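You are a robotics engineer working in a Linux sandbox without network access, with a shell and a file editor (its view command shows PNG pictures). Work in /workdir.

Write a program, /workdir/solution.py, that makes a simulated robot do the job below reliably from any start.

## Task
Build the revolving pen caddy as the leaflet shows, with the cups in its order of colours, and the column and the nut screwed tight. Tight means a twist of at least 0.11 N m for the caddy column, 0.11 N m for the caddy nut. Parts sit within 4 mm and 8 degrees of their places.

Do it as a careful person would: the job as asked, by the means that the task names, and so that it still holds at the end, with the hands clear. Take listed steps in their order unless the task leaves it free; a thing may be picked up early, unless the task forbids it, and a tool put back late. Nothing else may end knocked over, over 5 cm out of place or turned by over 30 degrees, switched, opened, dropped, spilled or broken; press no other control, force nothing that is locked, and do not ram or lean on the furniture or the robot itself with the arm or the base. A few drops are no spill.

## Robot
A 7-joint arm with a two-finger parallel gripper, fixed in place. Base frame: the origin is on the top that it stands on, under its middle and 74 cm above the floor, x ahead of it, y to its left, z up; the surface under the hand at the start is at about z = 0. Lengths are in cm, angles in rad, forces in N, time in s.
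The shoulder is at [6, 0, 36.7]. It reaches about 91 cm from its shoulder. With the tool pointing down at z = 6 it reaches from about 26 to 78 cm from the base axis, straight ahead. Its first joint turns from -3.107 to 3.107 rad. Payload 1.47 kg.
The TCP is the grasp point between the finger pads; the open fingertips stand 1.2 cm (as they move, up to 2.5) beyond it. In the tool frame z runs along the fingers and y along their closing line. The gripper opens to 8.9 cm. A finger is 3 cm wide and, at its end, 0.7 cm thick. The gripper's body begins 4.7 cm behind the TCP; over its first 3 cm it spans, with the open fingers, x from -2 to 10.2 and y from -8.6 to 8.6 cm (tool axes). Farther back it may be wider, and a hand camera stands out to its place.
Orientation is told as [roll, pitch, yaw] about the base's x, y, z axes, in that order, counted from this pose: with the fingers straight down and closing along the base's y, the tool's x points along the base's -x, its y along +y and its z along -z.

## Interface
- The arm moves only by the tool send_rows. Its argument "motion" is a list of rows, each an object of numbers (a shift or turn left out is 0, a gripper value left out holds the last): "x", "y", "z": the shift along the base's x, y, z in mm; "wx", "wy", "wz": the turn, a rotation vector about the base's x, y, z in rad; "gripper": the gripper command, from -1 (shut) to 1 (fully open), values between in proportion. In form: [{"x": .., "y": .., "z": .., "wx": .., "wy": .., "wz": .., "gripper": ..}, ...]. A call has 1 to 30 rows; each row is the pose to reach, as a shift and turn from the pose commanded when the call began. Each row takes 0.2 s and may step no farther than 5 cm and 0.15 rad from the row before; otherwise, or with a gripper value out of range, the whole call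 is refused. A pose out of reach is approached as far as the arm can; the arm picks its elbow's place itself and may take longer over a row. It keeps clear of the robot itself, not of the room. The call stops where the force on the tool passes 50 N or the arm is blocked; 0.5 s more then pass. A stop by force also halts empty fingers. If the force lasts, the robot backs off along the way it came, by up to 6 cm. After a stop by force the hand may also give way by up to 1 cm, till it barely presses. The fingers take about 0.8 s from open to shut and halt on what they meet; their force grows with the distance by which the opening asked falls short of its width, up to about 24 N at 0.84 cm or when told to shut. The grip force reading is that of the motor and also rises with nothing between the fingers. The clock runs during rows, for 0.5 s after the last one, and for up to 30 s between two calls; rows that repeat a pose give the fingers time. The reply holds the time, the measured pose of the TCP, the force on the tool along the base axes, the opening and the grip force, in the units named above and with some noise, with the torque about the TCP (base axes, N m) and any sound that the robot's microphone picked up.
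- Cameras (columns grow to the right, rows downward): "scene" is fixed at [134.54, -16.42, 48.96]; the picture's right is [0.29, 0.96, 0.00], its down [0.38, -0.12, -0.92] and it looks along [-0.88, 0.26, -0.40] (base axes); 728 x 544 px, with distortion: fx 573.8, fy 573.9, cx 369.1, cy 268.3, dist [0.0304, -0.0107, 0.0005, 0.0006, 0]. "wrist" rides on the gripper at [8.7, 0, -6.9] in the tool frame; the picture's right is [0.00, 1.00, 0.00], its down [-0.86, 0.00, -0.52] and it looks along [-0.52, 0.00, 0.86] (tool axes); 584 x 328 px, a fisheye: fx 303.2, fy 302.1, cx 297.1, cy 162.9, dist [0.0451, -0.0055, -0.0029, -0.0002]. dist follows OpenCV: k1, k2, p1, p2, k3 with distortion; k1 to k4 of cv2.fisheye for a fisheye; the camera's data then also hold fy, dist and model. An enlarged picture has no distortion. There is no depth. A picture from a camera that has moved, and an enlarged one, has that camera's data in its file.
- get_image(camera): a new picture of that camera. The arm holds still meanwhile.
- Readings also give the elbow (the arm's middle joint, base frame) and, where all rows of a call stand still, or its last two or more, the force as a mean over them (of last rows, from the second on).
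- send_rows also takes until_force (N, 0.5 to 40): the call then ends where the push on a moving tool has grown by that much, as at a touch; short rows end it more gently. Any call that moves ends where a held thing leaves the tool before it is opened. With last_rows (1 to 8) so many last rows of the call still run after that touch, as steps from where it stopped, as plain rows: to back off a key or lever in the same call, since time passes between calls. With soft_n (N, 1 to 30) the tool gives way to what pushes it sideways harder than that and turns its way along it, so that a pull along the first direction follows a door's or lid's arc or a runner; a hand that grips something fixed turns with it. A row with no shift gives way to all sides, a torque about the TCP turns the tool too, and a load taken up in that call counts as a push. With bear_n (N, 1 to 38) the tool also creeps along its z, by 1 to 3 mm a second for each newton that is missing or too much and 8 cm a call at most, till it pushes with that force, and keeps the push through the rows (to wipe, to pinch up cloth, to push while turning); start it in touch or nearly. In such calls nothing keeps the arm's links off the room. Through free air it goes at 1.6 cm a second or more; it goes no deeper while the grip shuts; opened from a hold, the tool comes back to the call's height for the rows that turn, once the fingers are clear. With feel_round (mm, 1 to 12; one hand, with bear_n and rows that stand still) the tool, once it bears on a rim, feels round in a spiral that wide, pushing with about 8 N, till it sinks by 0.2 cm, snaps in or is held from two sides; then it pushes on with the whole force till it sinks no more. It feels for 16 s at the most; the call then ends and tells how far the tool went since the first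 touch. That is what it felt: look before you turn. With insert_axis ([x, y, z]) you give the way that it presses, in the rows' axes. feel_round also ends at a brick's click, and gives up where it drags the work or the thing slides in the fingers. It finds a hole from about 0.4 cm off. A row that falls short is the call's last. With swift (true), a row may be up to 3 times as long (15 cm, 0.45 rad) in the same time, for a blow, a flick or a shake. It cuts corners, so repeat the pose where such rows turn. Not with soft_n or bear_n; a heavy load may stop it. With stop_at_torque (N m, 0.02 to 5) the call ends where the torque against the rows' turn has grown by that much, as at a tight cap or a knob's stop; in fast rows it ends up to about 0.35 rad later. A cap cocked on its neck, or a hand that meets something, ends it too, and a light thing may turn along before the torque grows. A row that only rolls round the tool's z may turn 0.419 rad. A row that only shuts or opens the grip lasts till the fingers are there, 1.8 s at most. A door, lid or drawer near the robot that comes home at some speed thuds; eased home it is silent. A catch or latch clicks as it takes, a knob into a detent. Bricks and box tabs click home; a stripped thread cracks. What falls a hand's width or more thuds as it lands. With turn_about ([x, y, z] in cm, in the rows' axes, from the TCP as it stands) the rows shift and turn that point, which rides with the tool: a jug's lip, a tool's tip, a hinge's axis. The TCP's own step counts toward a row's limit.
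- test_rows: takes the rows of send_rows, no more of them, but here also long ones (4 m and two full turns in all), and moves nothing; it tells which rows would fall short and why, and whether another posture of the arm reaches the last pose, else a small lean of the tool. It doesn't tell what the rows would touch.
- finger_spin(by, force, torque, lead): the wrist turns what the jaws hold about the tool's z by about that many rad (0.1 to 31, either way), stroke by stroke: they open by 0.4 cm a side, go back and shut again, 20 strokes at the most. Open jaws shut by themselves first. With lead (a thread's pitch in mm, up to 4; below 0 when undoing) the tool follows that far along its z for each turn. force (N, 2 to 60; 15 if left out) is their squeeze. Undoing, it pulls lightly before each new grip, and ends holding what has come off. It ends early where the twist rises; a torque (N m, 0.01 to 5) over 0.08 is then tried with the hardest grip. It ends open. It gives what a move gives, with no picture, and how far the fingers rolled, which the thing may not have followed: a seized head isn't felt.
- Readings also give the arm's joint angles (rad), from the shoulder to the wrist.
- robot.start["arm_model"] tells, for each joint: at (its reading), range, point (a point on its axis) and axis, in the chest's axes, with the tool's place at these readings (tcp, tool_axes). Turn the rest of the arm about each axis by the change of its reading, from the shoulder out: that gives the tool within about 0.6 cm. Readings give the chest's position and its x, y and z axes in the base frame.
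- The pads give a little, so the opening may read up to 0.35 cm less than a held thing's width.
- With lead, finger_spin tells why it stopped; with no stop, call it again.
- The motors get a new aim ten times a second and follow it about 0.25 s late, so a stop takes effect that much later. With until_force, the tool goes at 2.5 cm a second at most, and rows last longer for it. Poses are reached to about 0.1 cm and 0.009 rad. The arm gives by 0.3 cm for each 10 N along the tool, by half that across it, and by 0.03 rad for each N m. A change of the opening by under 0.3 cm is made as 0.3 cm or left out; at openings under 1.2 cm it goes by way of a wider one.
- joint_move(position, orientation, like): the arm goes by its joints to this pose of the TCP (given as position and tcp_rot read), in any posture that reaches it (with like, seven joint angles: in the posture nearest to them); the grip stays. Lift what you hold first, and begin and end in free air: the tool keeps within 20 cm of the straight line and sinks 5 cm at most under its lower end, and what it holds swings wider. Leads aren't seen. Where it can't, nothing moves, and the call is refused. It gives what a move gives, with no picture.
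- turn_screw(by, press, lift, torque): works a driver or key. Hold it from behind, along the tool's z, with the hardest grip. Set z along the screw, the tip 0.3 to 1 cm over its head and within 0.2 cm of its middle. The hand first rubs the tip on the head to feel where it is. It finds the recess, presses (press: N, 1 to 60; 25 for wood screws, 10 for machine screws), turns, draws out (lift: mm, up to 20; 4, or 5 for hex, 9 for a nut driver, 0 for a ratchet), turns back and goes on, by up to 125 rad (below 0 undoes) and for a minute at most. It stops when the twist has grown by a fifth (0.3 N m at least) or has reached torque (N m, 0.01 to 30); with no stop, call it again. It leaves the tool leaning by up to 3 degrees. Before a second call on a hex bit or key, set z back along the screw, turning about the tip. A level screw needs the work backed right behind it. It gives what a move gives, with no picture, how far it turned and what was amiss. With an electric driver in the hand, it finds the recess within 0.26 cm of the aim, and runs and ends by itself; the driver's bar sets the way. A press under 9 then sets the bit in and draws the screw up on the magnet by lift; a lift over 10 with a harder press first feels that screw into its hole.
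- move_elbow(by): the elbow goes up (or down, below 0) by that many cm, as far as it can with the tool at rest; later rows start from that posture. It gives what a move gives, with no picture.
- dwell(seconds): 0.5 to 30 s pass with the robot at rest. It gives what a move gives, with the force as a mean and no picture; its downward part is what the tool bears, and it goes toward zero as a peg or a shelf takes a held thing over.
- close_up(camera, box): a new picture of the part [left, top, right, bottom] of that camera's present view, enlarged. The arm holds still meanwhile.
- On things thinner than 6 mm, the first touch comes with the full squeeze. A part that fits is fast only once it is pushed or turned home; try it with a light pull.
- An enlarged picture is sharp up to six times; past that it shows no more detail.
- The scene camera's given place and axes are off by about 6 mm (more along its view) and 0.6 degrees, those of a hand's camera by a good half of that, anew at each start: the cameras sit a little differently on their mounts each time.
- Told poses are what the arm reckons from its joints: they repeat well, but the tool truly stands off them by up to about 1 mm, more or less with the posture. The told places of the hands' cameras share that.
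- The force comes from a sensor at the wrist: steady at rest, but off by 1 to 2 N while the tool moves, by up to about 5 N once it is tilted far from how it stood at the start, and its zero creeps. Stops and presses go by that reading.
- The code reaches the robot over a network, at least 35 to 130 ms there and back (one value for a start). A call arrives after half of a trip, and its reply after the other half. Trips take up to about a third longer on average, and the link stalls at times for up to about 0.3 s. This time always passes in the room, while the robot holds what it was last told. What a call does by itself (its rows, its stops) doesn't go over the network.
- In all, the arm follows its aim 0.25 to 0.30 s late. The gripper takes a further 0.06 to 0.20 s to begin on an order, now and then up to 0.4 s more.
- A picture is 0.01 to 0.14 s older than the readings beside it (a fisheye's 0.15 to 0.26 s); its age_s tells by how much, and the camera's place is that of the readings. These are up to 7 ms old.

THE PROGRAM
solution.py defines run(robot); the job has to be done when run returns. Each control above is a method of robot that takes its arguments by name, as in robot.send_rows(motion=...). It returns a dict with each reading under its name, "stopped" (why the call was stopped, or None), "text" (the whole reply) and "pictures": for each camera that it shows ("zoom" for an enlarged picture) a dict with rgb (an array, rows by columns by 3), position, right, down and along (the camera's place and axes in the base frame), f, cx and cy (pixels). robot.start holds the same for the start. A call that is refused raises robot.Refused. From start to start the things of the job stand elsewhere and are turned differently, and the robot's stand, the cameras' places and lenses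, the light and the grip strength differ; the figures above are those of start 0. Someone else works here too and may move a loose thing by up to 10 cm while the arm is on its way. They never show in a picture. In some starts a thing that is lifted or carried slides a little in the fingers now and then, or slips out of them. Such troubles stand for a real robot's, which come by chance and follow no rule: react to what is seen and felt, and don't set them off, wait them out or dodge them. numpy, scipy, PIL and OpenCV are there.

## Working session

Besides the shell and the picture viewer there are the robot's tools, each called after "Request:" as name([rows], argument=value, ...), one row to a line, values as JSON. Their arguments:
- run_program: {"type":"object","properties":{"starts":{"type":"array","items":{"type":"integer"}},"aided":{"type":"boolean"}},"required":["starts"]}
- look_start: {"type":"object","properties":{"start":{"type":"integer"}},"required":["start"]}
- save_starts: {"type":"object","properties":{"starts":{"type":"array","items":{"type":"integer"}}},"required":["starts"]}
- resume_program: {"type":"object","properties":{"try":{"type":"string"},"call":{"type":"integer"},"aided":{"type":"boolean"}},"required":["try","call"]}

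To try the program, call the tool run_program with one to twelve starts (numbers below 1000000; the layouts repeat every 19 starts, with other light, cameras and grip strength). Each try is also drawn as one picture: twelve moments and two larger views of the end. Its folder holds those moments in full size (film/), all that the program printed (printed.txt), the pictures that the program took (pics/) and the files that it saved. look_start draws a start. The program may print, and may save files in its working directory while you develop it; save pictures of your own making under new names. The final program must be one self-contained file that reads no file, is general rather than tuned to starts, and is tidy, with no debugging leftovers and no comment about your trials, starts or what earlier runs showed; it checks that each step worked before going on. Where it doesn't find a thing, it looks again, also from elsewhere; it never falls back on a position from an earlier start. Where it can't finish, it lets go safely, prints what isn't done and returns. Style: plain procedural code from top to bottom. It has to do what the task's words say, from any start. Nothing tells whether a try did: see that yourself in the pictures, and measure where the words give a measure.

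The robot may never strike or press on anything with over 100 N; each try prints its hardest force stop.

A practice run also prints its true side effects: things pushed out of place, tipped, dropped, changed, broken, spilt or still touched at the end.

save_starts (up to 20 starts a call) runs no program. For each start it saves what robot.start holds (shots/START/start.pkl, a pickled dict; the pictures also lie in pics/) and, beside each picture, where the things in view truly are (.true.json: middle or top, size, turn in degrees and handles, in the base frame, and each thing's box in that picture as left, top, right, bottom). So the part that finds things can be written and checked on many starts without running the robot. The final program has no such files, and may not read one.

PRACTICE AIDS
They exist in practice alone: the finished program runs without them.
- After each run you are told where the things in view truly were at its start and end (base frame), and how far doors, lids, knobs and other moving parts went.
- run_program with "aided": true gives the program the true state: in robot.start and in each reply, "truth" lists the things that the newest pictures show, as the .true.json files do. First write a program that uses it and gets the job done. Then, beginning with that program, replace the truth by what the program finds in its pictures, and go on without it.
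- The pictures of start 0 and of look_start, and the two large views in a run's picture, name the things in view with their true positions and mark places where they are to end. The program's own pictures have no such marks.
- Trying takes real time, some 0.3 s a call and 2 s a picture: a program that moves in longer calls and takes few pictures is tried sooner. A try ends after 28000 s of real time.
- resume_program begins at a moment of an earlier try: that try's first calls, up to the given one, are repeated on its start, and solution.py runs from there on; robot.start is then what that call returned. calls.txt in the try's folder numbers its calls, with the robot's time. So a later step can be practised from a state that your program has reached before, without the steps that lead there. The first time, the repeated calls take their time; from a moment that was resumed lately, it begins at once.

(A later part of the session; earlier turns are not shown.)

```bash
cd /workdir; cat src/a_head.py src/b_arm.py
```

```text
"""Builds the revolving pen caddy.

The hand camera maps the kit.  Each part is then measured, gripped, measured again in the
fingers, lowered into its place under a force guard and checked in a last picture.  A part that
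lies on its side, or stands where the large deck has to go, is first stood up on a free spot.
Lengths are in cm.  A part's pose is the middle "p" of its underside and its axis "a".
"""
import functools
import itertools

import cv2
import numpy as np
from scipy.ndimage import distance_transform_edt
from scipy.spatial.transform import Rotation

UP = np.array([0.0, 0.0, 1.0])
TOOL_DOWN = np.diag([-1.0, 1.0, -1.0])
CAMERA_AT = np.array([8.7, 0.0, -6.9])
CAMERA_AXES = np.array([[0.0, 1.0, 0.0], [-0.8556, 0.0, -0.5176], [-0.5176, 0.0, 0.8556]])
CUBE = np.array(list(itertools.product((-1.0, 1.0), repeat=3)))
FULL_OPENING = 8.9
BOARD_HALF = np.array([33.8, 16.3])
BOARD_TOP = 0.9
MAP_CORNER = np.array([-70.0, -100.0, 0.0])
MAP_CELLS = np.array([180, 200, 45])
RISE = 8.5
TWIST = 0.16

# How far a fit may shift a part along three axes and turn it about them.
FREE = (3.0, 3.0, 3.0, 0.5, 0.5, 0.5)
RESTING = (3.0, 3.0, 0.06, 0.025, 0.025, 0.5)
STANDING = (3.0, 3.0, 0.02, 0.002, 0.002, 0.5)


def seats(count, spread, outer, inner, floor, top, bevel):
    """The cylinders that make a deck's ring of rimmed seats."""
    return [(spread * np.cos(angle), spread * np.sin(angle), *rest)
            for angle in np.arange(count) * 2 * np.pi / count
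            for rest in ((outer, floor, top, 0, 0), (-inner, floor, top, 0, bevel))]


# For each deck: its seats' count and distance from the axis, and their rims' radii, floor, top and bevel.
SEATS = {"large deck": (5, 6.62, 2.74, 2.5, 0.46, 1.2, 0.22), "small deck": (4, 3.7, 1.94, 1.72, 0.46, 1.22, 0.2)}

# Each shape is a list of cylinders: x, y, radius (below 0 for a hole), low and high end, and the ends' bevels.
SHAPES = {
    "board": [(0, 0, 0, 0, BOARD_TOP, 0, 0)],
    "foot": [(0, 0, 6.2, 0, 1.17, 0, 0), (0, 0, 0.7, 0.9, 7.15, 0, 0.12), (0, 0, 0.29, 7.0, 8.23, 0, 0.09)],
    "ring": [(0, 0, 2.1, 0, 1.18, 0, 0), (0, 0, -0.75, 0, 1.18, 0.14, 0.14)],
    "large deck": [(0, 0, 9.51, 0, 0.46, 0, 0), (0, 0, 1.58, 0.46, 3.16, 0, 0), (0, 0, -0.73, 0, 3.16, 0, 0)]
    + seats(*SEATS["large deck"]),
    "collar": [(0, 0, 1.39, 0, 0.98, 0, 0), (0, 0, -0.74, 0, 0.98, 0.12, 0.12)],
    "column": [(0, 0, 1.1, 0, 7.6, 0, 0), (0, 0, 0.5, 7.6, 9.95, 0, 0.1), (0, 0, 0.3, 9.95, 11.0, 0, 0.11)],
    "cup": [(0, 0, 2.4, 0, 7.99, 0.17, 0), (0, 0, -2.17, 0.4, 7.99, 0, 0)],
    "small deck": [(0, 0, 5.8, 0, 0.46, 0, 0), (0, 0, 1.09, 0.46, 2.38, 0, 0), (0, 0, -0.54, 0, 2.38, 0, 0)]
    + seats(*SEATS["small deck"]),
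    "nut": [(0, 0, 0.89, 0, 1.81, 0, 0), (0, 0, 1.52, 1.81, 3.7, 0.2, 0.3)],
    "pot": [(0, 0, 1.6, 0, 2.98, 0.19, 0), (0, 0, -1.37, 0.38, 2.98, 0, 0)],
}

# Seen from above, each shape fills a disc of the first radius and fits into one of the second.  Plainest first.
SPOT_SIZES = {"foot": (5.5, 6.5), "block": (2, 3.5), "cup": (2, 5.5), "ring": (2, 2.5), "pot": (1.5, 2.5),
              "large deck": (8.5, 10), "small deck": (5, 6), "collar": (1.5, 2), "nut": (1, 2.5), "column": (1, 5)}

# Hue in degrees, its tolerance and the saturation at which a colour begins, against the board's colour.
COLOURS = {"red": (1, 12, 0.45), "orange": (26, 13, 0.5), "yellow": (49, 11, 0.5), "brass": (45, 12, 0.25),
           "wood": (30, 14, 0.15), "green": (142, 24, 0.18), "teal": (181, 17, 0.18), "blue": (225, 26, 0.2)}

# Where the pads may squeeze each shape: the radius there, and the lowest and highest level.
GRIP_ZONES = {"ring": (2.1, 0, 1.18), "large deck": (1.58, 1.3, 3.16), "collar": (1.39, 0, 0.98),
              "column": (1.1, 3.0, 7.6), "cup": (2.4, 2.5, 8.0), "small deck": (1.09, 1.3, 2.38),
              "nut": (1.52, 2.0, 3.4), "pot": (1.6, 0.2, 2.98)}

# The leaflet's steps: shape, colour, level in the caddy, how deep it goes over or into what takes it, and its seat.
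CUP_ORDER = ("blue", "green", "yellow", "red", "orange")
STEPS = [("foot", "dark", 0.0, 0.0, None), ("ring", "blue", 1.6, 6.63, None), ("large deck", "white", 2.8, 5.43, None),
         ("collar", "brass", 6.0, 2.23, None), ("column", "steel", 7.2, 1.03, None),
         *[("cup", colour, 3.26, 0.74, seat) for seat, colour in enumerate(CUP_ORDER)],
         ("small deck", "white", 14.8, 3.4, None), ("nut", "dark", 17.2, 1.0, None),
         *[("pot", "teal", 15.26, 0.76, seat) for seat in range(4)]]
DECK_OF = {"cup": "large deck", "pot": "small deck"}
SCREWED = ("column", "nut")

# What is known at the moment: the robot, its last readings and the map of the table.
S = {}


class Trouble(Exception):
    """A step did not work."""


# ---------------------------------------------------------------- geometry

def unit(v):
    return v / np.maximum(np.linalg.norm(v, axis=-1, keepdims=True), 1e-9)


def turn(axis, angle):
    """Rotation matrices about one axis, one for each angle."""
    k = np.array([[0, -axis[2], axis[1]], [axis[2], 0, -axis[0]], [-axis[1], axis[0], 0]])
    angle = np.asarray(angle, float)[..., None, None]
    return np.eye(3) + np.sin(angle) * k + (1 - np.cos(angle)) * (k @ k)


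def angle_between(a, b):
    return np.degrees(np.arccos(np.clip(np.sum(unit(a) * unit(b), -1), -1, 1)))


def frame(axis):
    """The smallest rotation that takes the vertical to this axis."""
    swing = np.array([-axis[1], axis[0], 0.0])
    if np.linalg.norm(swing) < 1e-6:
        return np.eye(3) if axis[2] > 0 else TOOL_DOWN
    return turn(unit(swing), np.radians(angle_between(UP, axis)))


def turn_between(R, other):
    return np.degrees(Rotation.from_matrix(other @ R.T).magnitude())


def circle(count):
    angle = np.arange(count) * 2 * np.pi / count
    return np.c_[np.cos(angle), np.sin(angle), np.zeros(count)]


def axes_of(part):
    return frame(part["a"]) @ turn(UP, part.get("spin", 0.0))


def posed(part, p, axes):
    level = frame(axes[:, 2]).T @ axes[:, 0]
    return dict(part, p=p, a=axes[:, 2], spin=np.arctan2(level[1], level[0]))


def height_of(part):
    return max(cylinder[4] for cylinder in SHAPES[part["shape"]])


def radius_of(part):
    return max(cylinder[2] for cylinder in SHAPES[part["shape"]])


def middle_of(part):
    return part["p"] + part["a"] * height_of(part) / 2


def moved(part, shift, spin):
    """The part shifted, and turned about its middle."""
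    axes = Rotation.from_rotvec(spin).as_matrix() @ axes_of(part)
    return posed(part, middle_of(part) + shift - axes[:, 2] * height_of(part) / 2, axes)


def flipped(part):
    return dict(part, p=2 * middle_of(part) - part["p"], a=-part["a"])


def in_room(held):
    """Where a part is, given its pose in the tool frame."""
    return posed(held, S["p"] + S["R"] @ held["p"], S["R"] @ axes_of(held))


def in_tool(part):
    return posed(part, (part["p"] - S["p"]) @ S["R"], S["R"].T @ axes_of(part))


def name_of(part):
    return (part["colour"] + " ") * (part["shape"] == "cup") + part["shape"]


# ---------------------------------------------------------------- kinematics

def load_arm(start):
    model, chest = start["arm_model"], np.array(start["chest position"])
    S["zero"], S["range"] = np.array(model["at"]), np.array(model["range"])
    S["pivots"], S["axes"] = np.array(model["point"]) + chest, unit(np.array(model["axis"]))
    S["tcp"] = np.array(model["tcp"]) + chest
    S["tool"] = Rotation.from_matrix(np.array(model["tool_axes"]).T).as_matrix()


def forward(q):
    """The tool's place and axes, and each joint's pivot and axis, for rows of joint angles."""
    q = np.atleast_2d(q)
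    R, shift = np.tile(np.eye(3), (len(q), 1, 1)), np.zeros((len(q), 3))
    pivots, axes = [], []
    for i in range(7):
        pivots.append(R @ S["pivots"][i] + shift)
        axes.append(R @ S["axes"][i])
        R = R @ turn(S["axes"][i], q[:, i] - S["zero"][i])
        shift = pivots[-1] - R @ S["pivots"][i]
    return R @ S["tcp"] + shift, R @ S["tool"], np.stack(pivots, 1), np.stack(axes, 1)


def postures(p, R, q=None):
    """Joint angles with the elbow on top for these poses, and which of them are usable."""
    p, R = np.atleast_2d(p), R.reshape(-1, 3, 3)
    if q is None:
        wrist = p - 24.7 * R[:, :, 2] - S["pivots"][0]
        q = np.tile([0.0, 0.0, 0.0, 1.9, 0.0, 1.2, 0.0], (len(p), 1))
        q[:, 0] = np.arctan2(wrist[:, 1], wrist[:, 0])
        now = forward(q)[1]
        q[:, 6] = np.arctan2(np.sum(R[:, :, 0] * now[:, :, 1], 1), np.sum(R[:, :, 0] * now[:, :, 0], 1))
    q = np.array(q)
    for _ in range(30):
        at, now, pivots, axes = forward(q)
        miss = np.c_[p - at, 25 * Rotation.from_matrix(R @ now.transpose(0, 2, 1)).as_rotvec()]
        if np.abs(miss).max() < 0.02:
            break
        Jt = np.concatenate([np.cross(axes, at[:, None] - pivots), 25 * axes], 2)
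        eased = Jt * np.array([1, 1, 0.05, 1, 1, 1, 1])[:, None]
        step = (eased @ np.linalg.solve(Jt.transpose(0, 2, 1) @ eased + 2 * np.eye(6), miss[..., None]))[..., 0]
        q += step / np.maximum(1, np.abs(step).max(1) / 0.4)[:, None]
        q[:, 3] = np.clip(q[:, 3], 0.55, 3.2)
    q[:, 6] = (q[:, 6] + np.pi) % (2 * np.pi) - np.pi
    usable = np.all((q > S["range"][:, 0] + 0.07) & (q < S["range"][:, 1] - 0.07), 1)
    usable &= (np.abs(miss).max(1) < 0.1) & (q[:, 3] > 0.68) & (np.abs(q[:, 4]) < 2.0)
    return q, usable & (np.abs(q[:, 2]) < 0.5) & (np.abs(q[:, 0]) < 2.3) & (q[:, 1] > S["lean back"])


# ---------------------------------------------------------------- room to move

def fingertip(opening):
    """How far the fingertips stand beyond the TCP."""
    return 5.5 * np.sqrt(1 - ((opening / 2 - 0.95) / 5.5) ** 2) - 3.04


@functools.lru_cache(maxsize=64)
def hand_balls(opening):
    """The hand as rows of x, y, z, radius and the gap to keep, in the tool frame."""
    half, tip = opening / 2, fingertip(opening)
    elbow = np.array([np.interp(opening, [0, 4, 8.9], v) for v in ([4.5, 6.3, 8.0], [-4.6, -5.2, -7.2])])
    side = [(x, half + 0.35, tip - z, 0.35, 0.12)
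            for x in (-1.15, -0.38, 0.38, 1.15) for z in (0.35, 1.1, 1.9, 2.8, 3.65)]
    side += [(x, half + 0.95, tip - z, 0.42, 0.2) for x in (-0.4, 0.4) for z in (1.25, 2.1, 3.0, 3.9)]
    side += [(x, half + 1.05, tip - 4.7, 0.75, 0.3) for x in (-0.8, 0.8)]
    side += [(0, half + 2.4, tip - 6.0, 1.0, 0.3), (0, *elbow, 1.0, 0.4),
             (0, (elbow[0] + 5) / 2, elbow[1] - 1, 1.0, 0.4)]
    side += [(x, y, -5.9, 1.2, 0.4) for x in (-1.1, 1.1) for y in (0.8, 2.4, 3.9)]
    side += [(x, y, -8.5, 2.0, 0.5) for x in (-0.8, 0.8) for y in (1.1, 3.2)]
    side += [(x, 2.2, -12.0, 3.0, 0.5) for x in (-0.5, 0.5)]
    side += [(-4.4, 0.7, z, 1.45, 0.4) for z in (-8.8, -10.8)] + [(0, 4.4, -16.6, 1.3, 0.5)]
    middle = [(0, 0, -16.0, 4.4, 0.6), (0, 0, -20.0, 4.6, 0.8), (0, 0, -24.5, 5.0, 0.8),
              (9.4, 0, -8.8, 2.2, 0.5), (7.0, 0, -10.3, 1.0, 0.5), (5.0, 0, -11.8, 1.0, 0.5)]
    return np.vstack([side, np.array(side) * [1, -1, 1, 1, 1], middle])


def part_balls(part):
    """Points on the outline of a part, in the form of hand_balls."""
    points = [radius * circle(int(8 + 3 * radius)) + height * UP
              for x, y, radius, low, high, _, _ in SHAPES[part["shape"]] if radius > 0 and x == y == 0
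              for height in np.linspace(low, high, 2 + int((high - low) / 2.5))]
    points = part["p"] + np.vstack(points) @ frame(part["a"]).T
    return np.c_[points, np.zeros(len(points)), np.full(len(points), 0.1)]


def cylinders_of(parts, holes=False):
    """Rows of middle, axis, radius and half length of the cylinders that these parts are made of."""
    rows = [np.zeros((0, 8))]
    for part in parts:
        x, y, radius, low, high, _, _ = np.array(SHAPES[part["shape"]]).T
        middles = part["p"] + np.c_[x, y, (low + high) / 2] @ axes_of(part).T
        rows.append(np.c_[middles, np.tile(part["a"], (len(x), 1)), radius, (high - low) / 2][(radius > 0) | holes])
    return np.vstack(rows)


def cylinder_distance(points, cylinder):
    offset = points - cylinder[:3]
    along = offset @ cylinder[3:6]
    out = np.sqrt(np.maximum(np.sum(offset * offset, -1) - along ** 2, 0)) - cylinder[6]
    along = np.abs(along) - cylinder[7]
    return np.hypot(np.maximum(out, 0), np.maximum(along, 0)) + np.minimum(np.maximum(out, along), 0)


def box_distance(points, box):
    middle, axes, half = box
    out = np.abs((points - middle) @ axes) - half
    return np.linalg.norm(np.maximum(out, 0), axis=-1) + np.minimum(out.max(-1), 0)


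def room_distance(points, cylinders, near):
    """Distance from points to the table, the boxes of the map and the cylinders; exact up to near."""
    cells = np.clip((points - MAP_CORNER + 0.5).astype(int), 0, MAP_CELLS - 1)
    distance = np.minimum(points[..., 2], S["clutter"][cells[..., 0], cells[..., 1], cells[..., 2]])
    flat = points.reshape(-1, 3)
    low, high = flat.min(0), flat.max(0)
    for box in S["boxes"].values():
        if np.linalg.norm(box[0] - np.clip(box[0], low, high)) < np.linalg.norm(box[2]) + near:
            distance = np.minimum(distance, box_distance(points, box))
    for cylinder in cylinders:
        if np.linalg.norm(cylinder[:3] - np.clip(cylinder[:3], low, high)) < np.hypot(*cylinder[6:]) + near:
            distance = np.minimum(distance, cylinder_distance(points, cylinder))
    return distance


def off_board(points):
    """How far outside the board's rim these points lie; below 0 inside."""
    middle, axes, _ = S["boxes"]["board"]
    return (np.abs((points - middle) @ axes)[..., :2] - BOARD_HALF).max(-1)


def off_board_direction(place):
    return circle(24)[np.argmax(off_board(place + circle(24)))]


def hand_room(p, R, balls, cylinders):
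    """The free room round each ball at each pose, beyond the gap that it has to keep."""
    points = p[:, None] + balls[:, :3] @ R.transpose(0, 2, 1)
    return room_distance(points, np.vstack([cylinders, S["posts"]]), 9.0) - balls[:, 3] - balls[:, 4]


def funnel_room(p, R, balls):
    """How far each ball is within the space known to be free of other things: high up, or in a funnel over the board."""
    points = p[:, None] + balls[:, :3] @ R.transpose(0, 2, 1)
    room = points[..., 2] - 29
    if "board" in S["boxes"]:
        room = np.maximum(room, np.minimum(0.57 * points[..., 2] - 0.82 * off_board(points), points[..., 2] - S["unmapped"]))
    return room - balls[:, 3]


def arm_room(q, cylinders):
    """The free room round the forearm and the wrist in each posture."""
    pivots = forward(q)[2]
    share = np.array([0.0, 0.35, 0.7, 1.0])[:, None]
    points = pivots[:, None, 3] * (1 - share) + pivots[:, None, 4] * share
    return (room_distance(points, cylinders, 12.0) - [8.0, 7.0, 7.0, 8.0]).min(1)


def carried_balls(opening):
    held = S["held"]
    return np.vstack([hand_balls(opening)] + ([part_balls(held)] if held else []))


# ---------------------------------------------------------------- moving

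def note(reply):
    """Keeps the readings of a reply."""
    S["p"], S["q"] = np.array(reply["position"], float), np.array(reply["joint angles"], float)
    S["R"] = Rotation.from_euler("xyz", reply["tcp_rot"]).as_matrix() @ TOOL_DOWN
    S["opening"] = reply["grip_width"]
    S["force"] = np.array(reply.get("mean force", reply["contact_force"]), float)
    return reply


def row(shift, spin=(0, 0, 0)):
    return dict(zip(("x", "y", "z", "wx", "wy", "wz"), map(float, np.r_[10 * np.array(shift), spin])))


def set_opening(opening):
    return note(S["robot"].send_rows(motion=[{"gripper": float(np.clip(2 * opening / FULL_OPENING - 1, -1, 1))}]))


def slide(p, R=None, step=3.0, **guards):
    """Moves the tool along a straight line; returns why it was stopped, or None."""
    R = S["R"] if R is None else R
    shift, spin = p - S["p"], Rotation.from_matrix(R @ S["R"].T).as_rotvec()
    count = int(np.clip(np.ceil(max(np.linalg.norm(shift) / step, np.linalg.norm(spin) / 0.12)), 1, 30))
    rows = [row(shift * i / count, spin * i / count) for i in range(1, count + 1)]
    return note(S["robot"].send_rows(motion=rows, **guards))["stopped"]


def way_is_clear(start, end, balls, cylinders, gap):
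    """Whether the joints can go straight from one posture to the other."""
    count = int(np.abs((end - start) * [3, 3, 2, 2, 1.5, 1.5, 0.6]).max() / 0.07) + 3
    share = np.linspace(0, 1, count)
    q = start + (end - start) * share[:, None]
    p, R = forward(q)[:2]
    room = np.minimum(hand_room(p, R, balls, cylinders).min(1), arm_room(q, cylinders))
    gone = np.r_[0, np.cumsum(np.linalg.norm(np.diff(p, axis=0), axis=1))]
    for free, wanted, grace in ((room, gap, 0.3), (funnel_room(p, R, balls).min(1), 0.0, 1.0)):
        near_ends = np.minimum(free[0] + 0.1 * gone, free[-1] + 0.1 * (gone[-1] - gone)) - grace
        if np.any(free < np.minimum(wanted, near_ends)):
            return False
    return True


def raised(q, share):
    """A posture on the way from this one to a high one with the tool down."""
    return q + share * (np.array([q[0], -0.2, 0.0, 1.75, 0.0, 1.59, q[6]]) - q)


def joint_move(q, pose=None):
    p, R = pose or [v[0] for v in forward(q)[:2]]
    angles = Rotation.from_matrix(R @ TOOL_DOWN).as_euler("xyz")
    reply = note(S["robot"].joint_move(position=p.tolist(), orientation=angles.tolist(), like=q.tolist()))
    if reply["stopped"]:
        raise Trouble("stopped on the way: " + reply["stopped"])


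def travel(p, R, q):
    """Goes to a pose in free air, by the lowest way that is clear of the map; tells whether there was one."""
    shares = (0.0, 0.15, 0.3, 0.5, 0.75, 1.0)
    balls, cylinders = carried_balls(S["opening"]), cylinders_of(S["parts"] + S["built"])
    refusals = 0
    for first, last in sorted(itertools.product(shares, shares), key=lambda s: sum(s) + 0.1 * np.count_nonzero(s)):
        way = [S["q"]] + [raised(S["q"], first)] * (first > 0) + [raised(q, last)] * (last > 0) + [q]
        legs = list(zip(way, way[1:]))
        if not all(way_is_clear(a, b, balls, cylinders, 2.0) for a, b in legs):
            continue
        stops = [a + (b - a) * share for a, b in legs
                 for share in np.linspace(0, 1, 2 + int(abs(b[0] - a[0]) / 1.2))[1:]]
        try:
            for stop in stops[:-1]:
                joint_move(stop)
            joint_move(q, (p, R))
            return True
        except S["robot"].Refused:
            refusals += 1
            if refusals > 3:
                break
    S["shunned"].append(q)
    return False


def begin(robot):
    S.clear()
    S.update(robot=robot, parts=[], built=[], held=None, mount=np.zeros(6), unmapped=13.0, shunned=[], spins={})
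    S["lean back"], S["clutter"] = -0.72, np.full(MAP_CELLS, 99.0)
    S["boxes"] = {"stand": (np.array([0.0, 3.5, 8.2]), np.eye(3), np.array([14.0, 17.5, 1.8]))}
    S["posts"] = np.array([[6, 0, 27, 0, 0, 1, 6.8, 17], [0, 0, 3.3, 0, 0, 1, 13, 3.3],
                           [-10, 17.5, 60, 0, 0, 1, 3.5, 50]], float)
    load_arm(robot.start)
    note(robot.start)
```

```bash
cd /workdir; cat src/c_eye.py
```

```text
# ---------------------------------------------------------------- pictures

def camera_of(view):
    """The camera's place and its axes as rows, put right by what is known of the hand camera's mount."""
    axes = np.array([view["right"], view["down"], view["along"]])
    return view["position"] + S["mount"][:3] @ axes, Rotation.from_rotvec(S["mount"][3:]).as_matrix().T @ axes


def pixels(view, points):
    place, axes = camera_of(view)
    seen = (points - place) @ axes.T
    off = np.maximum(np.hypot(seen[..., 0], seen[..., 1]), 1e-9)
    angle = np.minimum(np.arctan2(off, seen[..., 2]), 1.4)
    radius = fisheye(view, angle) if view.get("model") == "fisheye" else np.tan(angle)
    return seen[..., :2] * (radius / off)[..., None] * [view["f"], view.get("fy", view["f"])] + [view["cx"], view["cy"]]


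def fisheye(view, angle):
    return angle * np.polyval(np.r_[view["dist"][::-1], 1], angle ** 2)


def sample(image, at):
    """The image's values at these pixels; NaN where it shows nothing."""
    flat = at.reshape(-1, 2).astype(np.float32)
    rows = np.resize(flat, (len(flat) // 1024 + 1, 1024, 2))
    values = cv2.remap(image, rows, None, cv2.INTER_LINEAR, borderValue=(np.nan,) * 4)
    return values.reshape(rows.size // 2, -1)[:len(flat)].reshape(at.shape[:-1] + image.shape[2:])


def covered(view, bodies):
    """The pixels behind which these convex bodies lie, each given by its corners."""
    mask = np.zeros(view["rgb"].shape[:2], np.uint8)
    for corners in bodies:
        outline = np.clip(pixels(view, corners), -5000, 5000).round().astype(np.int32)
        cv2.fillConvexPoly(mask, cv2.convexHull(outline), 1)
    return mask > 0


def corners_of(cylinders, margin):
    ends = np.array([-1, 1])[:, None, None] * UP
    return [c[:3] + ((c[6] + margin) * circle(20) + (c[7] + margin) * ends).reshape(-1, 3) @ frame(c[3:6]).T
            for c in cylinders]


def view_of(picture):
    """A picture of the hand camera with the logarithm of its colours, in which the robot is blanked out."""
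    view = dict(picture)
    view["log"] = cv2.GaussianBlur(np.log(picture["rgb"].astype(np.float32) + 12), (0, 0), 0.9)
    hand = [S["p"] + (ball[:3] + ball[3] * CUBE * [1.1, 1.05, 1.25]) @ S["R"].T
            for ball in hand_balls(S["opening"]) if ball[2] > -7.5]
    view["log"][covered(view, hand)] = np.nan
    return view


def plan_grid(half, pitch, height):
    """Points on a level plane, in rows along y and columns along x."""
    x, y = (np.arange(-h, h + pitch / 2, pitch) for h in half)
    return np.stack(np.meshgrid(x, y, [height]), -1)[:, :, 0]


def mean_of(stack, least=1.0):
    """The mean along the first axis of the values that aren't NaN, counting at least so many."""
    stack = np.array(stack)
    return np.nansum(stack, 0) / np.maximum(np.sum(~np.isnan(stack), 0), least)


# ---------------------------------------------------------------- the board

def board_rim():
    """Points round the board in its own frame, and the directions that lead off it."""
    points, outward = [], []
    for axis, side in itertools.product((0, 1), (-1, 1)):
        along = np.arange(1 - BOARD_HALF[1 - axis], BOARD_HALF[1 - axis], 1.5)
        across = side * np.eye(3)[axis]
        points.append(BOARD_HALF[axis] * across + along[:, None] * np.eye(3)[1 - axis] + BOARD_TOP * UP)
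        outward.append(np.tile(across, (len(along), 1)))
    return np.vstack(points), np.vstack(outward)


def find_board(views):
    """The board, roughly: the dark oblong of its size on the light table."""
    grid = plan_grid((70, 90), 1.0, 0.6) + [30, 0, 0]
    plans = [sample(view["log"].mean(2), pixels(view, grid)) for view in views]
    slope = mean_of([np.clip(np.gradient(plan), -0.15, 0.15) for plan in plans]).astype(np.float32)
    slope = [cv2.GaussianBlur(s, (0, 0), 0.8) for s in slope[::-1]]
    points, outward = board_rim()
    best = (-np.inf,)
    for yaw in np.radians(np.arange(0, 180, 2.0)):
        axes = turn(UP, yaw)
        cells = np.round(points @ axes.T).astype(int) + 40
        score = 0
        for k in (0, 1):
            kernel = np.zeros((81, 81), np.float32)
            np.add.at(kernel, (cells[:, 1], cells[:, 0]), outward @ axes[k])
            score = score + cv2.filter2D(slope[k], -1, kernel, borderType=cv2.BORDER_CONSTANT)
        if score.max() > best[0]:
            best = score.max(), grid.reshape(-1, 3)[score.argmax()] * [1, 1, 0], yaw
    return dict(shape="board", p=best[1], a=UP, spin=best[2])


def board_colour(view):
    """The board's colour in this picture, or in the last one that showed enough of it."""
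    middle, axes, _ = S["boxes"]["board"]
    points = middle + plan_grid(BOARD_HALF - 1, 1.0, BOARD_TOP).reshape(-1, 3) @ axes.T
    colours = sample(view["log"], pixels(view, points))
    shown = ~np.isnan(colours[:, 0])
    colours = colours[shown][thickness(cylinders_of(S["parts"] + S["built"]), camera_of(view)[0], points[shown]) == 0]
    if len(colours) > 25:
        S["board colour"] = np.median(colours, 0)
    return S.get("board colour")


def colour_map(view, colour):
    """How surely each pixel has this colour, from 0 to 1."""
    if "light" not in view:
        tint = view["log"] - board_colour(view)
        view["light"], view["tint"] = tint.mean(2), tint @ np.complex64(np.exp(2j * np.pi * np.arange(3) / 3))
    if colour not in view:
        light, strength = view["light"], np.abs(view["tint"])
        grey = np.clip((0.3 - strength) / 0.1, 0, 1)
        if colour in ("white", "steel"):
            share = grey * (light - 0.12) / 0.3
        elif colour == "dark":
            share = grey * (4 * np.minimum((view["tint"] * np.exp(1j)).real, 0.05) - light - 0.17) / 0.3
        else:
            hue, tolerance, least = COLOURS[colour]
            miss = np.abs(np.angle(view["tint"] * np.exp(-1j * np.radians(hue)), True))
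            share = np.clip((strength - least) / (0.15 + least / 2), 0, 1) * np.clip(3 - 3 * miss / tolerance, 0, 1)
        view[colour] = np.clip(share, 0, 1).astype(np.float32)
    return view[colour]


# ---------------------------------------------------------------- fitting parts to pictures

def thickness(cylinders, eye, points, beyond=0.0):
    """How much material lies on the rays from the eye to the points, and so far beyond them."""
    length = np.linalg.norm(points - eye, axis=-1, keepdims=True)
    rays, start, axis = (points - eye) / length, eye - cylinders[:, :3], cylinders[:, 3:6]
    climb, level = rays @ axis.T + 1e-9, np.sum(start * axis, 1)
    start = start - level[:, None] * axis
    a, b = np.maximum(1 - climb ** 2, 1e-9), rays @ start.T
    root = np.sqrt(np.maximum(b * b - a * (np.sum(start * start, 1) - cylinders[:, 6] ** 2), 0))
    middle, half = -level / climb, cylinders[:, 7] / np.abs(climb)
    enter = np.maximum(np.maximum((-b - root) / a, middle - half), 0)
    leave = np.minimum(np.minimum((-b + root) / a, middle + half), length + beyond)
    return np.maximum(leave - enter, 0) @ np.sign(cylinders[:, 6])


def edges_of(part, eye, others):
    """The part's edge points that the eye sees, and the directions across the edges, away from the material."""
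    own, axes, axis = cylinders_of([part], True), axes_of(part), part["a"]
    if part["shape"] == "board":
        points, outward = (v @ axes.T for v in board_rim())
        tangents = np.cross(UP, outward)
        return part["p"] + points, unit(np.cross(part["p"] + points - eye, tangents)), tangents
    edges = []
    for middle, radius, half, drawn in zip(own[:, :3], own[:, 6], own[:, 7], SHAPES[part["shape"]]):
        spokes = circle(int(14 + 9 * abs(radius))) @ axes.T
        around, out = spokes @ np.cross(axis, np.eye(3)), np.sign(radius) * spokes
        for end, bevel in zip((-1, 1), drawn[5:]):
            corner = middle + radius * out + end * half * axis
            for cut in [end * axis, out][:1 + (bevel > 0)]:
                edges.append(np.hstack([corner - bevel * cut, around, out + end * axis, np.full((len(out), 1), bevel)]))
        toward = eye - middle - axis * (axis @ (eye - middle))
        if 0 < radius < np.linalg.norm(toward) and half > 0.45:
            line = middle + np.linspace(0.25 - half, half - 0.25, int(3 + 4 * half))[:, None] * axis
            for side in (-1, 1):
                spoke = turn(axis, side * np.arccos(radius / np.linalg.norm(toward))) @ unit(toward)
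                edges.append(np.hstack([line + radius * spoke, np.tile(np.r_[axis, spoke, 0], (len(line), 1))]))
    edges = np.vstack(edges)
    edges = edges[thickness(np.vstack([own, others]), eye, edges[:, :3]) < 0.06 + 1.45 * edges[:, 9]]
    points, tangents, outward = edges[:, :3], edges[:, 3:6], edges[:, 6:9]
    across = unit(np.cross(points - eye, tangents))
    return points, across * np.where(np.sum(across * outward, 1) < 0, -1, 1)[:, None], tangents


def match(view, image, points, across, tangents, reach):
    """For each edge point: how far across it the image has an edge, how clear that is, and the pixel size.

    An image of one layer tells where a colour is, and counts only edges that lead out of it."""
    at = pixels(view, points)
    step = (pixels(view, points + 0.01 * across) - at) / 0.01
    side = unit(pixels(view, points + 0.01 * tangents) - at)
    pixel = 1 / np.linalg.norm(step, axis=1)
    pitch = np.maximum(pixel, reach / 20)
    count = int(np.clip(reach / np.median(pitch), 2, 20))
    line = at[:, None] + (np.arange(-count - 2, count + 3) * pitch[:, None])[..., None] * step[:, None]
    profile = sum(sample(image, line + shift * side[:, None]) for shift in (-1.5, 0, 1.5)) / 3
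    change = profile[:, 2:] - profile[:, :-2]
    strength = np.linalg.norm(change, axis=2) if image.ndim == 3 else np.maximum(-0.5 * change, 0)
    shown = ~np.isnan(strength[:, count:count + 3]).any(1)
    before, peak, after = (np.nan_to_num(strength[:, k:2 * count + 1 + k]) for k in range(3))
    clear = np.where((peak >= before) & (peak > after), peak ** 2 / (peak ** 2 + 0.01), 0)
    if image.ndim == 2:
        clear *= peak > 0.5 * peak.max(1, keepdims=True)
    index = np.arange(-count, count + 1)
    best = np.arange(len(at)), np.argmax(clear * np.exp(-(index / count) ** 2), 1)
    finer = (after - before)[best] / np.maximum(2 * (2 * peak - before - after)[best], 1e-6)
    return (index[best[1]] + np.clip(finer, -0.5, 0.5)) * pitch, np.where(shown, clear[best], np.nan), pixel


def observe(part, view, reach, by_colour, others):
    """Matches a part's edges in one picture; by colour, only those of its outline."""
    eye = camera_of(view)[0]
    points, across, tangents = edges_of(part, eye, others)
    keep = ~np.isnan(sample(view["log"], pixels(view, points))[:, 0])
    if by_colour:
        keep &= thickness(cylinders_of([part]), eye, points + 0.12 * across, 50.0) == 0
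    if keep.sum() < 8:
        return None
    points, across, tangents = points[keep], across[keep], tangents[keep]
    image = colour_map(view, part["colour"]) if by_colour else view["log"]
    offset, clear, pixel = match(view, image, points, across, tangents, reach)
    keep = ~np.isnan(clear)
    return [v[keep] for v in (points, across, offset, clear, pixel)] if keep.sum() >= 8 else None


def fit(parts, views, reaches, by_colour=False, slack=FREE, axes=np.eye(3), others=(), mount=False):
    """Moves parts till their edges lie on those in the pictures; with mount, the hand camera moves too.

    All parts shift as one.  slack tells how far they may be expected to shift along these axes and to turn about them."""
    parts = list(parts)
    stiffness = np.r_[slack[:3], np.tile(slack[3:], len(parts)), np.repeat([0.4, 0.008], 3)] ** -2.0
    gone = np.r_[np.zeros(3 + 3 * len(parts)), S["mount"] * mount]
    for reach in reaches:
        rows, offsets, weights, spreads = [], [], [], []
        for (k, part), view in itertools.product(enumerate(parts), views):
            seen = observe(part, view, reach, by_colour, cylinders_of([*others, *parts[:k], *parts[k + 1:]], True))
            if seen:
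                points, across, offset, clear, pixel = seen
                eye, camera = camera_of(view)
                rows.append(np.zeros((len(points), len(gone))))
                rows[-1][:, :3] = across @ axes
                rows[-1][:, 3 * k + 3:3 * k + 6] = np.cross(points - middle_of(part), across) @ axes
                rows[-1][:, -6:] = -np.c_[across @ camera.T, np.cross(points - eye, across) @ camera.T] * mount
                offsets.append(offset)
                weights.append(clear * min(1.0, 60 / len(points)))
                spreads.append(np.sqrt((0.5 * pixel) ** 2 + (0.12 * reach) ** 2 + 0.012 ** 2))
        if not rows:
            break
        J, offset, weight, spread = np.vstack(rows), *map(np.concatenate, (offsets, weights, spreads))
        step = np.zeros(len(gone))
        for tolerance in (8.0, 4.0, 2.0, 1.5, 1.5):
            trust = weight / spread ** 2 / (1 + ((offset - J @ step) / (tolerance * spread)) ** 2) ** 1.5
            step = np.linalg.solve((J.T * trust) @ J + np.diag(stiffness), (J.T * trust) @ offset - stiffness * gone)
        gone += step
        parts = [moved(part, axes @ step[:3], axes @ spin) for part, spin in zip(parts, step[3:].reshape(-1, 3))]
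        if mount:
            S["mount"] = gone[-6:].copy()
    return parts


def support(part, views, by_colour=False, others=(), loose=0.05):
    """The share of the part's edge points that the pictures bear out, and how many were in sight."""
    found = [observe(part, view, 0.1 + loose, by_colour, cylinders_of(others, True)) for view in views]
    borne = [clear * np.exp(-(offset / np.hypot(1.3 * pixel, loose + 0.07 * by_colour)) ** 2)
             for _, _, offset, clear, pixel in filter(None, found)]
    borne = np.concatenate(borne + [[]])
    return borne.sum() / max(len(borne), 20), len(borne)


# ---------------------------------------------------------------- other things on the table

def rays_of(view, at):
    """The directions in which the hand camera sees these pixels."""
    off = (at - [view["cx"], view["cy"]]) / [view["f"], view["fy"]]
    angles = np.linspace(0, 1.3, 200)
    angle = np.interp(np.linalg.norm(off, axis=1), fisheye(view, angles), angles)
    return np.c_[unit(off) * np.sin(angle)[:, None], np.cos(angle)] @ camera_of(view)[1]


def raised_marks(views):
    """The places of the marks above the table that two pictures have in common."""
    finder, marks, places = cv2.SIFT_create(contrastThreshold=0.02), [], [np.zeros((0, 3))]
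    for view in views:
        grey = cv2.normalize(cv2.cvtColor(view["rgb"], cv2.COLOR_RGB2GRAY), None, 0, 255, cv2.NORM_MINMAX)
        spots, looks = finder.detectAndCompute(grey, np.uint8(~np.isnan(view["log"][..., 0])))
        if len(spots) > 10:
            marks.append((camera_of(view)[0], rays_of(view, cv2.KeyPoint_convert(spots)), unit(np.sqrt(looks))))
    for (eye, rays, looks), (other_eye, other_rays, other_looks) in itertools.combinations(marks, 2):
        base, cosine = other_eye - eye, rays @ other_rays.T
        far = ((rays @ base)[:, None] - cosine * (other_rays @ base)) / np.maximum(1 - cosine ** 2, 1e-6)
        height = eye[2] + far * rays[:, 2:]
        meet = (np.abs(unit(np.cross(rays, base)) @ other_rays.T) < 0.025) & (cosine < 0.98)
        likeness = np.where(meet & (far > 10) & (height < 34), looks @ other_looks.T, 0)
        second, first = np.sort(likeness, 1)[:, -2:].T
        best = likeness.argmax(1)
        sure = (first > 0.87) & (1 - first < 0.7 * (1 - second)) & (likeness.argmax(0)[best] == np.arange(len(best)))
        places.append((eye + rays * far[np.arange(len(best)), best][:, None])[sure])
    places = np.vstack(places)
    return places[places[:, 2] > 2.5]


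def map_clutter(views):
    """Maps what stands beside the board.  Whatever may rise behind it counts as taken, too."""
    marks = raised_marks(views)
    marks = marks[(off_board(marks) > 1) & (box_distance(marks * [1, 1, 0] + 8 * UP, S["boxes"]["stand"]) > 2.5)]
    for cylinder in cylinders_of(S["parts"]):
        marks = marks[cylinder_distance(marks, cylinder) > 3]
    marks = marks[np.sum(np.linalg.norm(marks[:, None] - marks, axis=2) < 3.5, 1) > 5]
    free = np.ones(MAP_CELLS, bool)
    for mark in marks[off_board(marks) > 0.4 * marks[:, 2]]:
        for behind in range(0, 20, 2):
            place = mark + behind * (off_board_direction(mark) + 1.4 * UP)
            x, y, z = np.clip((place - MAP_CORNER + 0.5).astype(int), 0, MAP_CELLS - 1)
            free[x, y, :min(z, 27) + 1] = False
    if not free.all():
        S["clutter"] = distance_transform_edt(free) - 1.5


# ---------------------------------------------------------------- finding parts

def spots(shape, colour, views, known):
    """Places where a thing of this colour and about this size may be, the likeliest first."""
    middle, axes, half = S["boxes"]["stand"]
    hidden = corners_of(cylinders_of(known), 0.35) + [middle + (half + 0.5) * CUBE]
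    maps = [np.where(covered(view, hidden), np.float32(np.nan), colour_map(view, colour)) for view in views]
    inner, outer = SPOT_SIZES[shape]
    apart = np.linalg.norm(plan_grid((outer + 2, outer + 2), 0.5, 0), axis=2)
    core, halo = np.float32(apart <= inner), np.float32(np.abs(apart - outer - 1) <= 1)
    middle, axes, _ = S["boxes"]["board"]
    found = []
    for height in (1.7, 4.0, 7.0, 11.0, 17.0)[:5 if S["built"] else 2]:
        grid = middle + plan_grid(BOARD_HALF + 24, 0.5, height) @ axes.T
        for view in views:
            if height not in view:
                view[height] = pixels(view, grid).astype(np.float32)
        plan = np.float32(mean_of([sample(m, view[height]) for m, view in zip(maps, views)], min(2, len(views))))
        score = cv2.filter2D(plan, -1, core / core.sum() - halo / halo.sum()) - 0.004 * height
        peaks = (score == cv2.dilate(score, core.astype(np.uint8))) & (score > 0.15)
        found += zip(score[peaks], grid[peaks])
    places = []
    for _, place in sorted(found, key=lambda f: -f[0]):
        if all(np.linalg.norm((place - other)[:2]) > inner + 1 for other in places):
            places.append(place)
    return places


def lowest(part):
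    return part_balls(part)[:, 2].min()


def guesses(shape, colour, place):
    """The ways in which a part may rest at this place."""
    sides = circle(8)[:8 if shape in ("nut", "column") else 4]
    axes = [UP] if shape == "foot" or shape in SEATS else [UP, *sides] + [-UP] * (shape == "nut")
    if abs(off_board(place)) < 2.5:
        axes.append(unit(UP + 0.45 * off_board_direction(place)))
    parts = [dict(shape=shape, colour=colour, p=place, a=axis) for axis in axes]
    parts = [dict(part, p=2 * place - middle_of(part)) for part in parts]
    if place[2] < 5:
        floor = BOARD_TOP * np.clip(0.5 - off_board(place) / 3, 0, 1)
        parts = [dict(part, p=part["p"] + (floor - lowest(part)) * UP) for part in parts]
    return parts


def best_spin(part, views, others=()):
    """The deck turned so that its seats lie on those in the pictures."""
    count = SEATS[part["shape"]][0]
    turned = [dict(part, spin=spin) for spin in np.arange(0, 2 * np.pi / count, 0.06)]
    return max(turned, key=lambda deck: support(deck, views, others=others, loose=0.15)[0])


def sharpness(view, place):
    """Pixels per cm at this place."""
    return view["f"] / np.linalg.norm(view["position"] - place)


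def open_end(part, views):
    """How surely the top of a cup or pot is its open end, which is darker within than on its rim."""
    outer, inner = (abs(cylinder[2]) for cylinder in SHAPES[part["shape"]])
    spokes, evidence = circle(24) @ axes_of(part).T, 0.0
    for view, end in itertools.product(views, (-1, 1)):
        middle = middle_of(part) + end * part["a"] * height_of(part) / 2
        rim, disc = (np.median(sample(view["log"], pixels(view, middle + radius * spokes)).mean(1))
                     for radius in ((outer + inner) / 2, 0.6 * inner))
        facing = np.clip(3 * end * unit(view["position"] - middle) @ part["a"] - 0.4, 0, 1)
        darker = np.nan_to_num(np.clip(rim - disc - 0.1, -0.2, 0.3))
        evidence += end * facing * darker * min(1, sharpness(view, middle) / 30) ** 2
    return evidence


def score_of(part, views, others):
    """How well the pictures bear a part out, from 0 to 1."""
    share = 0.2 if part["colour"] in ("dark", "steel") else 0.4
    by_colour = support(part, views, True, others)[0] if part["colour"] != "steel" else 0.5
    return share * by_colour + (1 - share) * support(part, views, False, others)[0]


def settle(part, views, others, by_colour=True):
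    """The part fitted from a rough pose, and its score.  Only sharp pictures can tilt or lift it much."""
    sharp = max(sharpness(view, part["p"]) for view in views) > 15
    rough, fine = (STANDING,) * 2 if part["shape"] == "foot" else (RESTING, FREE if sharp else RESTING)
    if lowest(part) > 1.5:
        rough = fine = FREE
    by_colour &= part["colour"] != "steel"
    part, = fit([part], views, (1.6, 1.2, 0.8, 0.6)[not by_colour:], by_colour, rough, others=others)
    part, = fit([part], views, (0.6, 0.5, 0.4, 0.3), by_colour, fine, others=others)
    if part["shape"] in SEATS:
        part = best_spin(part, views, others)
    part, = fit([part], views, (0.3, 0.2), False, fine, others=others)
    if part["shape"] in ("cup", "pot") and open_end(part, views) + 0.03 * part["a"][2] < 0:
        part = flipped(part)
    if part["shape"] in ("ring", "collar") and part["a"][2] < 0:
        part = flipped(part)
    part, = fit([part], views, (0.15, 0.1), False, fine, others=others)
    return part, score_of(part, views, others) * (lowest(part) > -0.7)


def best_fit(shape, colour, place, views, known, first=()):
    """The best match for a part near this place, and its score; the first guesses may be given."""
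    views = [view for view in views if not np.isnan(sample(view["log"], pixels(view, place + 1.5 * circle(4)))).all()]
    views = sorted(views, key=lambda view: -sharpness(view, place))[:4]
    others = [other for other in known if np.linalg.norm(other["p"] - place) < 22]
    best = None, 0.0
    for starts, by_colour in ((first, False), (first, True), (None, True), (None, False), (None, False)):
        if views and best[1] < 0.58:
            starts = guesses(shape, colour, place) if starts is None else starts
            best = max([best] + [settle(start, views, others, by_colour) for start in starts], key=lambda b: b[1])
            place = (place + middle_of(best[0])) / 2 if best[0] else place
    return best


def find(shape, colour, views, known):
    """Matches for a part in these pictures with their scores, the best first."""
    found = []
    for place in spots(shape, colour, views, known)[:4]:
        part, score = best_fit(shape, colour, place, views, known)
        if part:
            found.append((part, score - 0.01 * max(0, off_board(place) - 5)))
            if found[-1][1] > 0.58:
                break
    return sorted(found, key=lambda f: -f[1])
```

```bash
cd /workdir; cat src/d_look.py
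```

```text
# ---------------------------------------------------------------- looking

def look(target=None, radius=None):
    """A picture from where the hand is; given a target, an enlarged one of so wide a ring round it."""
    robot = S["robot"]
    note(robot.dwell(seconds=0.5))
    if target is None:
        return view_of(robot.get_image(camera="wrist")["pictures"]["wrist"])
    right, down, along = CAMERA_AXES @ S["R"].T
    lens = dict(robot.start["pictures"]["wrist"], position=S["p"] + S["R"] @ CAMERA_AT, right=right, down=down, along=along)
    size = np.array(lens["rgb"].shape[1::-1])
    half = np.clip(lens["f"] * radius / np.linalg.norm(target - lens["position"]), 30, size[1] / 2)
    middle = np.clip(pixels(lens, target), half, size - half)
    box = [int(v) for v in np.r_[middle - half, middle + half]]
    return view_of(robot.close_up(camera="wrist", box=box)["pictures"]["zoom"])


def joint_travel(q):
    """A measure of how far the arm has to go to these postures."""
    return np.abs(q - S["q"]) @ [1.0, 1.0, 0.0, 0.7, 0.4, 0.4, 0.25]


def go_to_best(p, R, cost, gap=1.5):
    """Travels to the cheapest of these poses that the arm can reach with room to spare."""
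    q, usable = postures(p, R)
    p, R, q, cost = p[usable], R[usable], q[usable], cost[usable]
    if len(q):
        cylinders, balls = cylinders_of(S["parts"] + S["built"]), carried_balls(S["opening"])
        room = np.minimum(hand_room(p, R, balls, cylinders), funnel_room(p, R, balls) + gap).min(1)
        room = np.minimum(room, arm_room(q, cylinders))
        cost = cost + 0.5 * joint_travel(q) + np.maximum(0, np.abs(q[:, 4]) - 0.8)
        for k in [k for k in np.argsort(cost) if room[k] > gap][:6]:
            if travel(p[k], R[k], q[k]):
                return True
    return False


def aim_camera(target, distance, tilt=25.0, earlier=(), across=None, others=()):
    """Points the camera at a target from about this tilt, past the other parts and not as in earlier views.

    With across, the picture's long side lies in that direction."""
    sights = np.vstack([UP] + [np.cos(t) * UP + np.sin(t) * circle(12) for t in np.radians([13, 26, 40, 54])])
    cost = np.abs(angle_between(sights, UP) - tilt) / 15
    near = target + np.vstack([1.5 * circle(6), 0 * UP])
    cost += [6 * np.mean(thickness(cylinders_of(others), target + distance * s, near) > 0) for s in sights]
    for view in earlier:
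        cost += np.maximum(0, 50 - angle_between(sights, view["position"] - target)) / 10
    aimed = turn(UP, np.arange(12) * np.pi / 6) @ TOOL_DOWN @ turn(np.array([0.0, 1.0, 0.0]), 0.44)
    R = np.vstack([frame(sight) @ aimed for sight in sights])
    sights, cost = np.repeat(sights, 12, 0), np.repeat(cost, 12)
    cost += angle_between(R[:, :, 2], -UP) / 40
    if across is not None:
        cost += 4 * (1 - np.abs(R[:, :, 1] @ across))
    for view in earlier:
        cost += 0.7 * (1 + R[:, :, 1] @ view["right"])
    for farther in (1.0, 1.25, 1.6):
        if go_to_best(target + farther * distance * sights - R @ CAMERA_AT, R, cost):
            return True
    return False


def board_views(spread=(-28, -9, 9, 28), aside=0.0):
    """Pictures from high over the board, from its nearer end to the other."""
    middle, axes, _ = S["boxes"]["board"]
    targets = [middle + axes @ [along, aside, 0] for along in spread]
    if np.linalg.norm(targets[0] - S["p"]) > np.linalg.norm(targets[-1] - S["p"]):
        targets.reverse()
    return [look() for target in targets if aim_camera(target, 46, 0, across=axes[:, 1])]


def fit_board(views, mount):
    board, = fit([find_board(views)], views, (2.0, 1.5, 1.0, 0.7, 0.5), slack=STANDING, mount=mount)
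    S["boxes"]["board"] = board["p"] * [1, 1, 0], axes_of(board), np.r_[BOARD_HALF + 0.2, BOARD_TOP]
    for view in views:
        board_colour(view)
    return support(board, views, loose=0.3)[0]


def first_look():
    """Finds the board, keeping high over the table; returns the pictures."""
    set_opening(0.0)
    slide(np.r_[S["p"][:2], max(S["p"][2], 40.0)])
    views, side = [], np.sign(S["p"][1]) or 1.0
    for bearings in ((45, 0, -45), (-72, 72)):
        for bearing in side * np.radians(bearings):
            R = turn(UP, bearing) @ turn(np.array([1.0, 0.0, 0.0]), -0.45) @ turn(UP, np.pi / 2) @ TOOL_DOWN
            p = S["pivots"][0] * [1, 1, 0] + turn(UP, bearing) @ [44, 0, 56] - R @ CAMERA_AT
            if go_to_best(p[None], R[None], np.zeros(1)):
                views.append(look())
        if fit_board(views, False) > 0.3:
            views += board_views()
            if fit_board(views, True) > 0.3:
                return views
        del S["boxes"]["board"]
    raise Trouble("the kit's board is not to be seen")


def close_views(part, others, views=()):
    """The earlier views and, if the camera can get there, an enlarged one of this part from a new side."""
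    middle, size = middle_of(part), np.hypot(radius_of(part), height_of(part) / 2)
    if aim_camera(middle, 17 + size, 32, views, others=others):
        return [*views, look(middle, size + 2.5)]
    return list(views)


def calibrate(views):
    """Finds the foot, and from close pictures of it how the camera sits on the hand."""
    for foot, _ in find("foot", "dark", views, []):
        close = []
        for _ in range(4):
            close = close_views(foot, [], close)
        foot, = fit([foot], close, (0.8, 0.6, 0.4, 0.3, 0.2, 0.12, 0.1), slack=STANDING, mount=True)
        if len(close) > 1 and support(foot, close)[0] > 0.4:
            S["base"], S["done"] = np.r_[foot["p"][:2], BOARD_TOP], {0}
            rebuild()
            above = postures(S["base"] + 32 * UP, TOOL_DOWN)[0][0]
            S["lean back"] = min(S["lean back"], above[1] - 0.1)
            return
    raise Trouble("the foot is not to be seen")


def find_block(views):
    """Maps the wooden block and the column that stands in it."""
    for place in spots("block", "wood", views, S["built"])[:3]:
        starts = [dict(shape="column", colour="steel", p=np.r_[(place + shift)[:2], 1.3], a=UP) for shift in 0.7 * circle(5)]
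        columns = [fit([start], views, (1.0, 0.7, 0.5, 0.3, 0.2), slack=STANDING)[0] for start in starts]
        column = max(columns, key=lambda c: support(c, views)[0])
        if support(column, views)[0] > 0.3:
            S["boxes"]["block"] = column["p"] * [1, 1, 0], S["boxes"]["board"][1], np.array([2.35, 2.35, 2.9])
            S["parts"].append(column)
            return


# ---------------------------------------------------------------- the caddy and the loose parts

def place_of(step):
    """The part of a step as it is to sit in the caddy."""
    shape, colour, level, _, seat = STEPS[step]
    p = S["base"] + level * UP
    if seat is not None:
        count, spread = SEATS[DECK_OF[shape]][:2]
        p = p + turn(UP, S["spins"].get(DECK_OF[shape], 0.0) - seat * 2 * np.pi / count) @ [spread, 0, 0]
    return dict(shape=shape, colour=colour, p=p, a=UP, spin=S["spins"].get(shape, 0.0))


def rebuild():
    S["built"] = [place_of(step) for step in sorted(S["done"])]


def without(part, parts):
    return [other for other in parts if other is not part]


def refit_caddy(views, level, others=(), reaches=(0.3, 0.2, 0.12, 0.1)):
    """Corrects the caddy's place and its decks' turn by the parts near a level; False if they aren't there."""
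    core = [part for part in S["built"] if part["shape"] not in DECK_OF and part["p"][2] + height_of(part) > level - 6]
    others = [*others, *S["parts"], *(part for part in S["built"] if all(part is not c for c in core))]
    fitted = fit(core, views, reaches, slack=(0.5, 0.5, 0.04, 0.002, 0.002, 0.1), others=others)
    borne, count = np.array([support(part, views, others=others + without(part, fitted)) for part in fitted]).T
    if count.sum() < 40:
        return True
    if borne @ count < 0.33 * count.sum():
        return False
    S["base"] = S["base"] + (fitted[0]["p"] - core[0]["p"]) * [1, 1, 0]
    S["spins"].update({part["shape"]: part["spin"] for part in fitted if part["shape"] in SEATS})
    rebuild()
    return True


def rested(part, views, others):
    """A part that stands about upright on the board or the table, put exactly so."""
    floor = BOARD_TOP * (off_board(part["p"]) < 0)
    if angle_between(part["a"], UP) < 6 and abs(part["p"][2] - floor) < 0.3:
        level = posed(part, np.r_[middle_of(part)[:2], floor], frame(part["a"]).T @ axes_of(part))
        return fit([level], views, (0.2, 0.12, 0.1), slack=STANDING, others=others)[0]
    return part


def inspect(part, others):
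    """A part as close pictures from two or three sides show it, or None if it isn't there."""
    views = close_views(part, others)
    for _ in range(2):
        views = close_views(part, others, views)
        found, score = best_fit(part["shape"], part["colour"], middle_of(part), views, others, [part])
        if score > 0.5:
            return dict(rested(found, views, others), views=views)
        part = found if score > 0.3 else part
    return None


def missing_parts():
    wanted = [step[:2] for k, step in enumerate(STEPS) if k not in S["done"]]
    for part in S["parts"]:
        wanted.remove((part["shape"], part["colour"]))
    return sorted(wanted, key=lambda kind: list(SPOT_SIZES).index(kind[0]))


def add_parts(views):
    """Puts the missing parts on the map, as far as these pictures show them; doubtful ones get a close look."""
    doubtful = []
    for shape, colour in missing_parts():
        found = find(shape, colour, views, S["parts"] + S["built"])
        if found:
            S["parts"].append(found[0][0])
            if found[0][1] < 0.5 or off_board(middle_of(found[0][0])) > 0:
                doubtful.append([part for part, _ in found[:3]])
    for candidates in doubtful:
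        rest = without(candidates[0], S["parts"])
        part = next(filter(None, (inspect(candidate, rest + S["built"]) for candidate in candidates)), None)
        S["parts"] = rest + [part] * bool(part)


def survey(views):
    """Maps the loose parts anew, looking farther round the board while some are missing."""
    known = S["parts"] + S["built"]
    S["parts"] = [part for part in S["parts"] if score_of(part, views, without(part, known)) > 0.38]
    S["unmapped"] = 11.0
    add_parts(views)
    for spread, aside in (((-40, -14, 14, 40), -16), ((-40, -14, 14, 40), 16)):
        if missing_parts():
            views = views + board_views(spread, aside)
            add_parts(views)
    S["unmapped"] = -10.0
```

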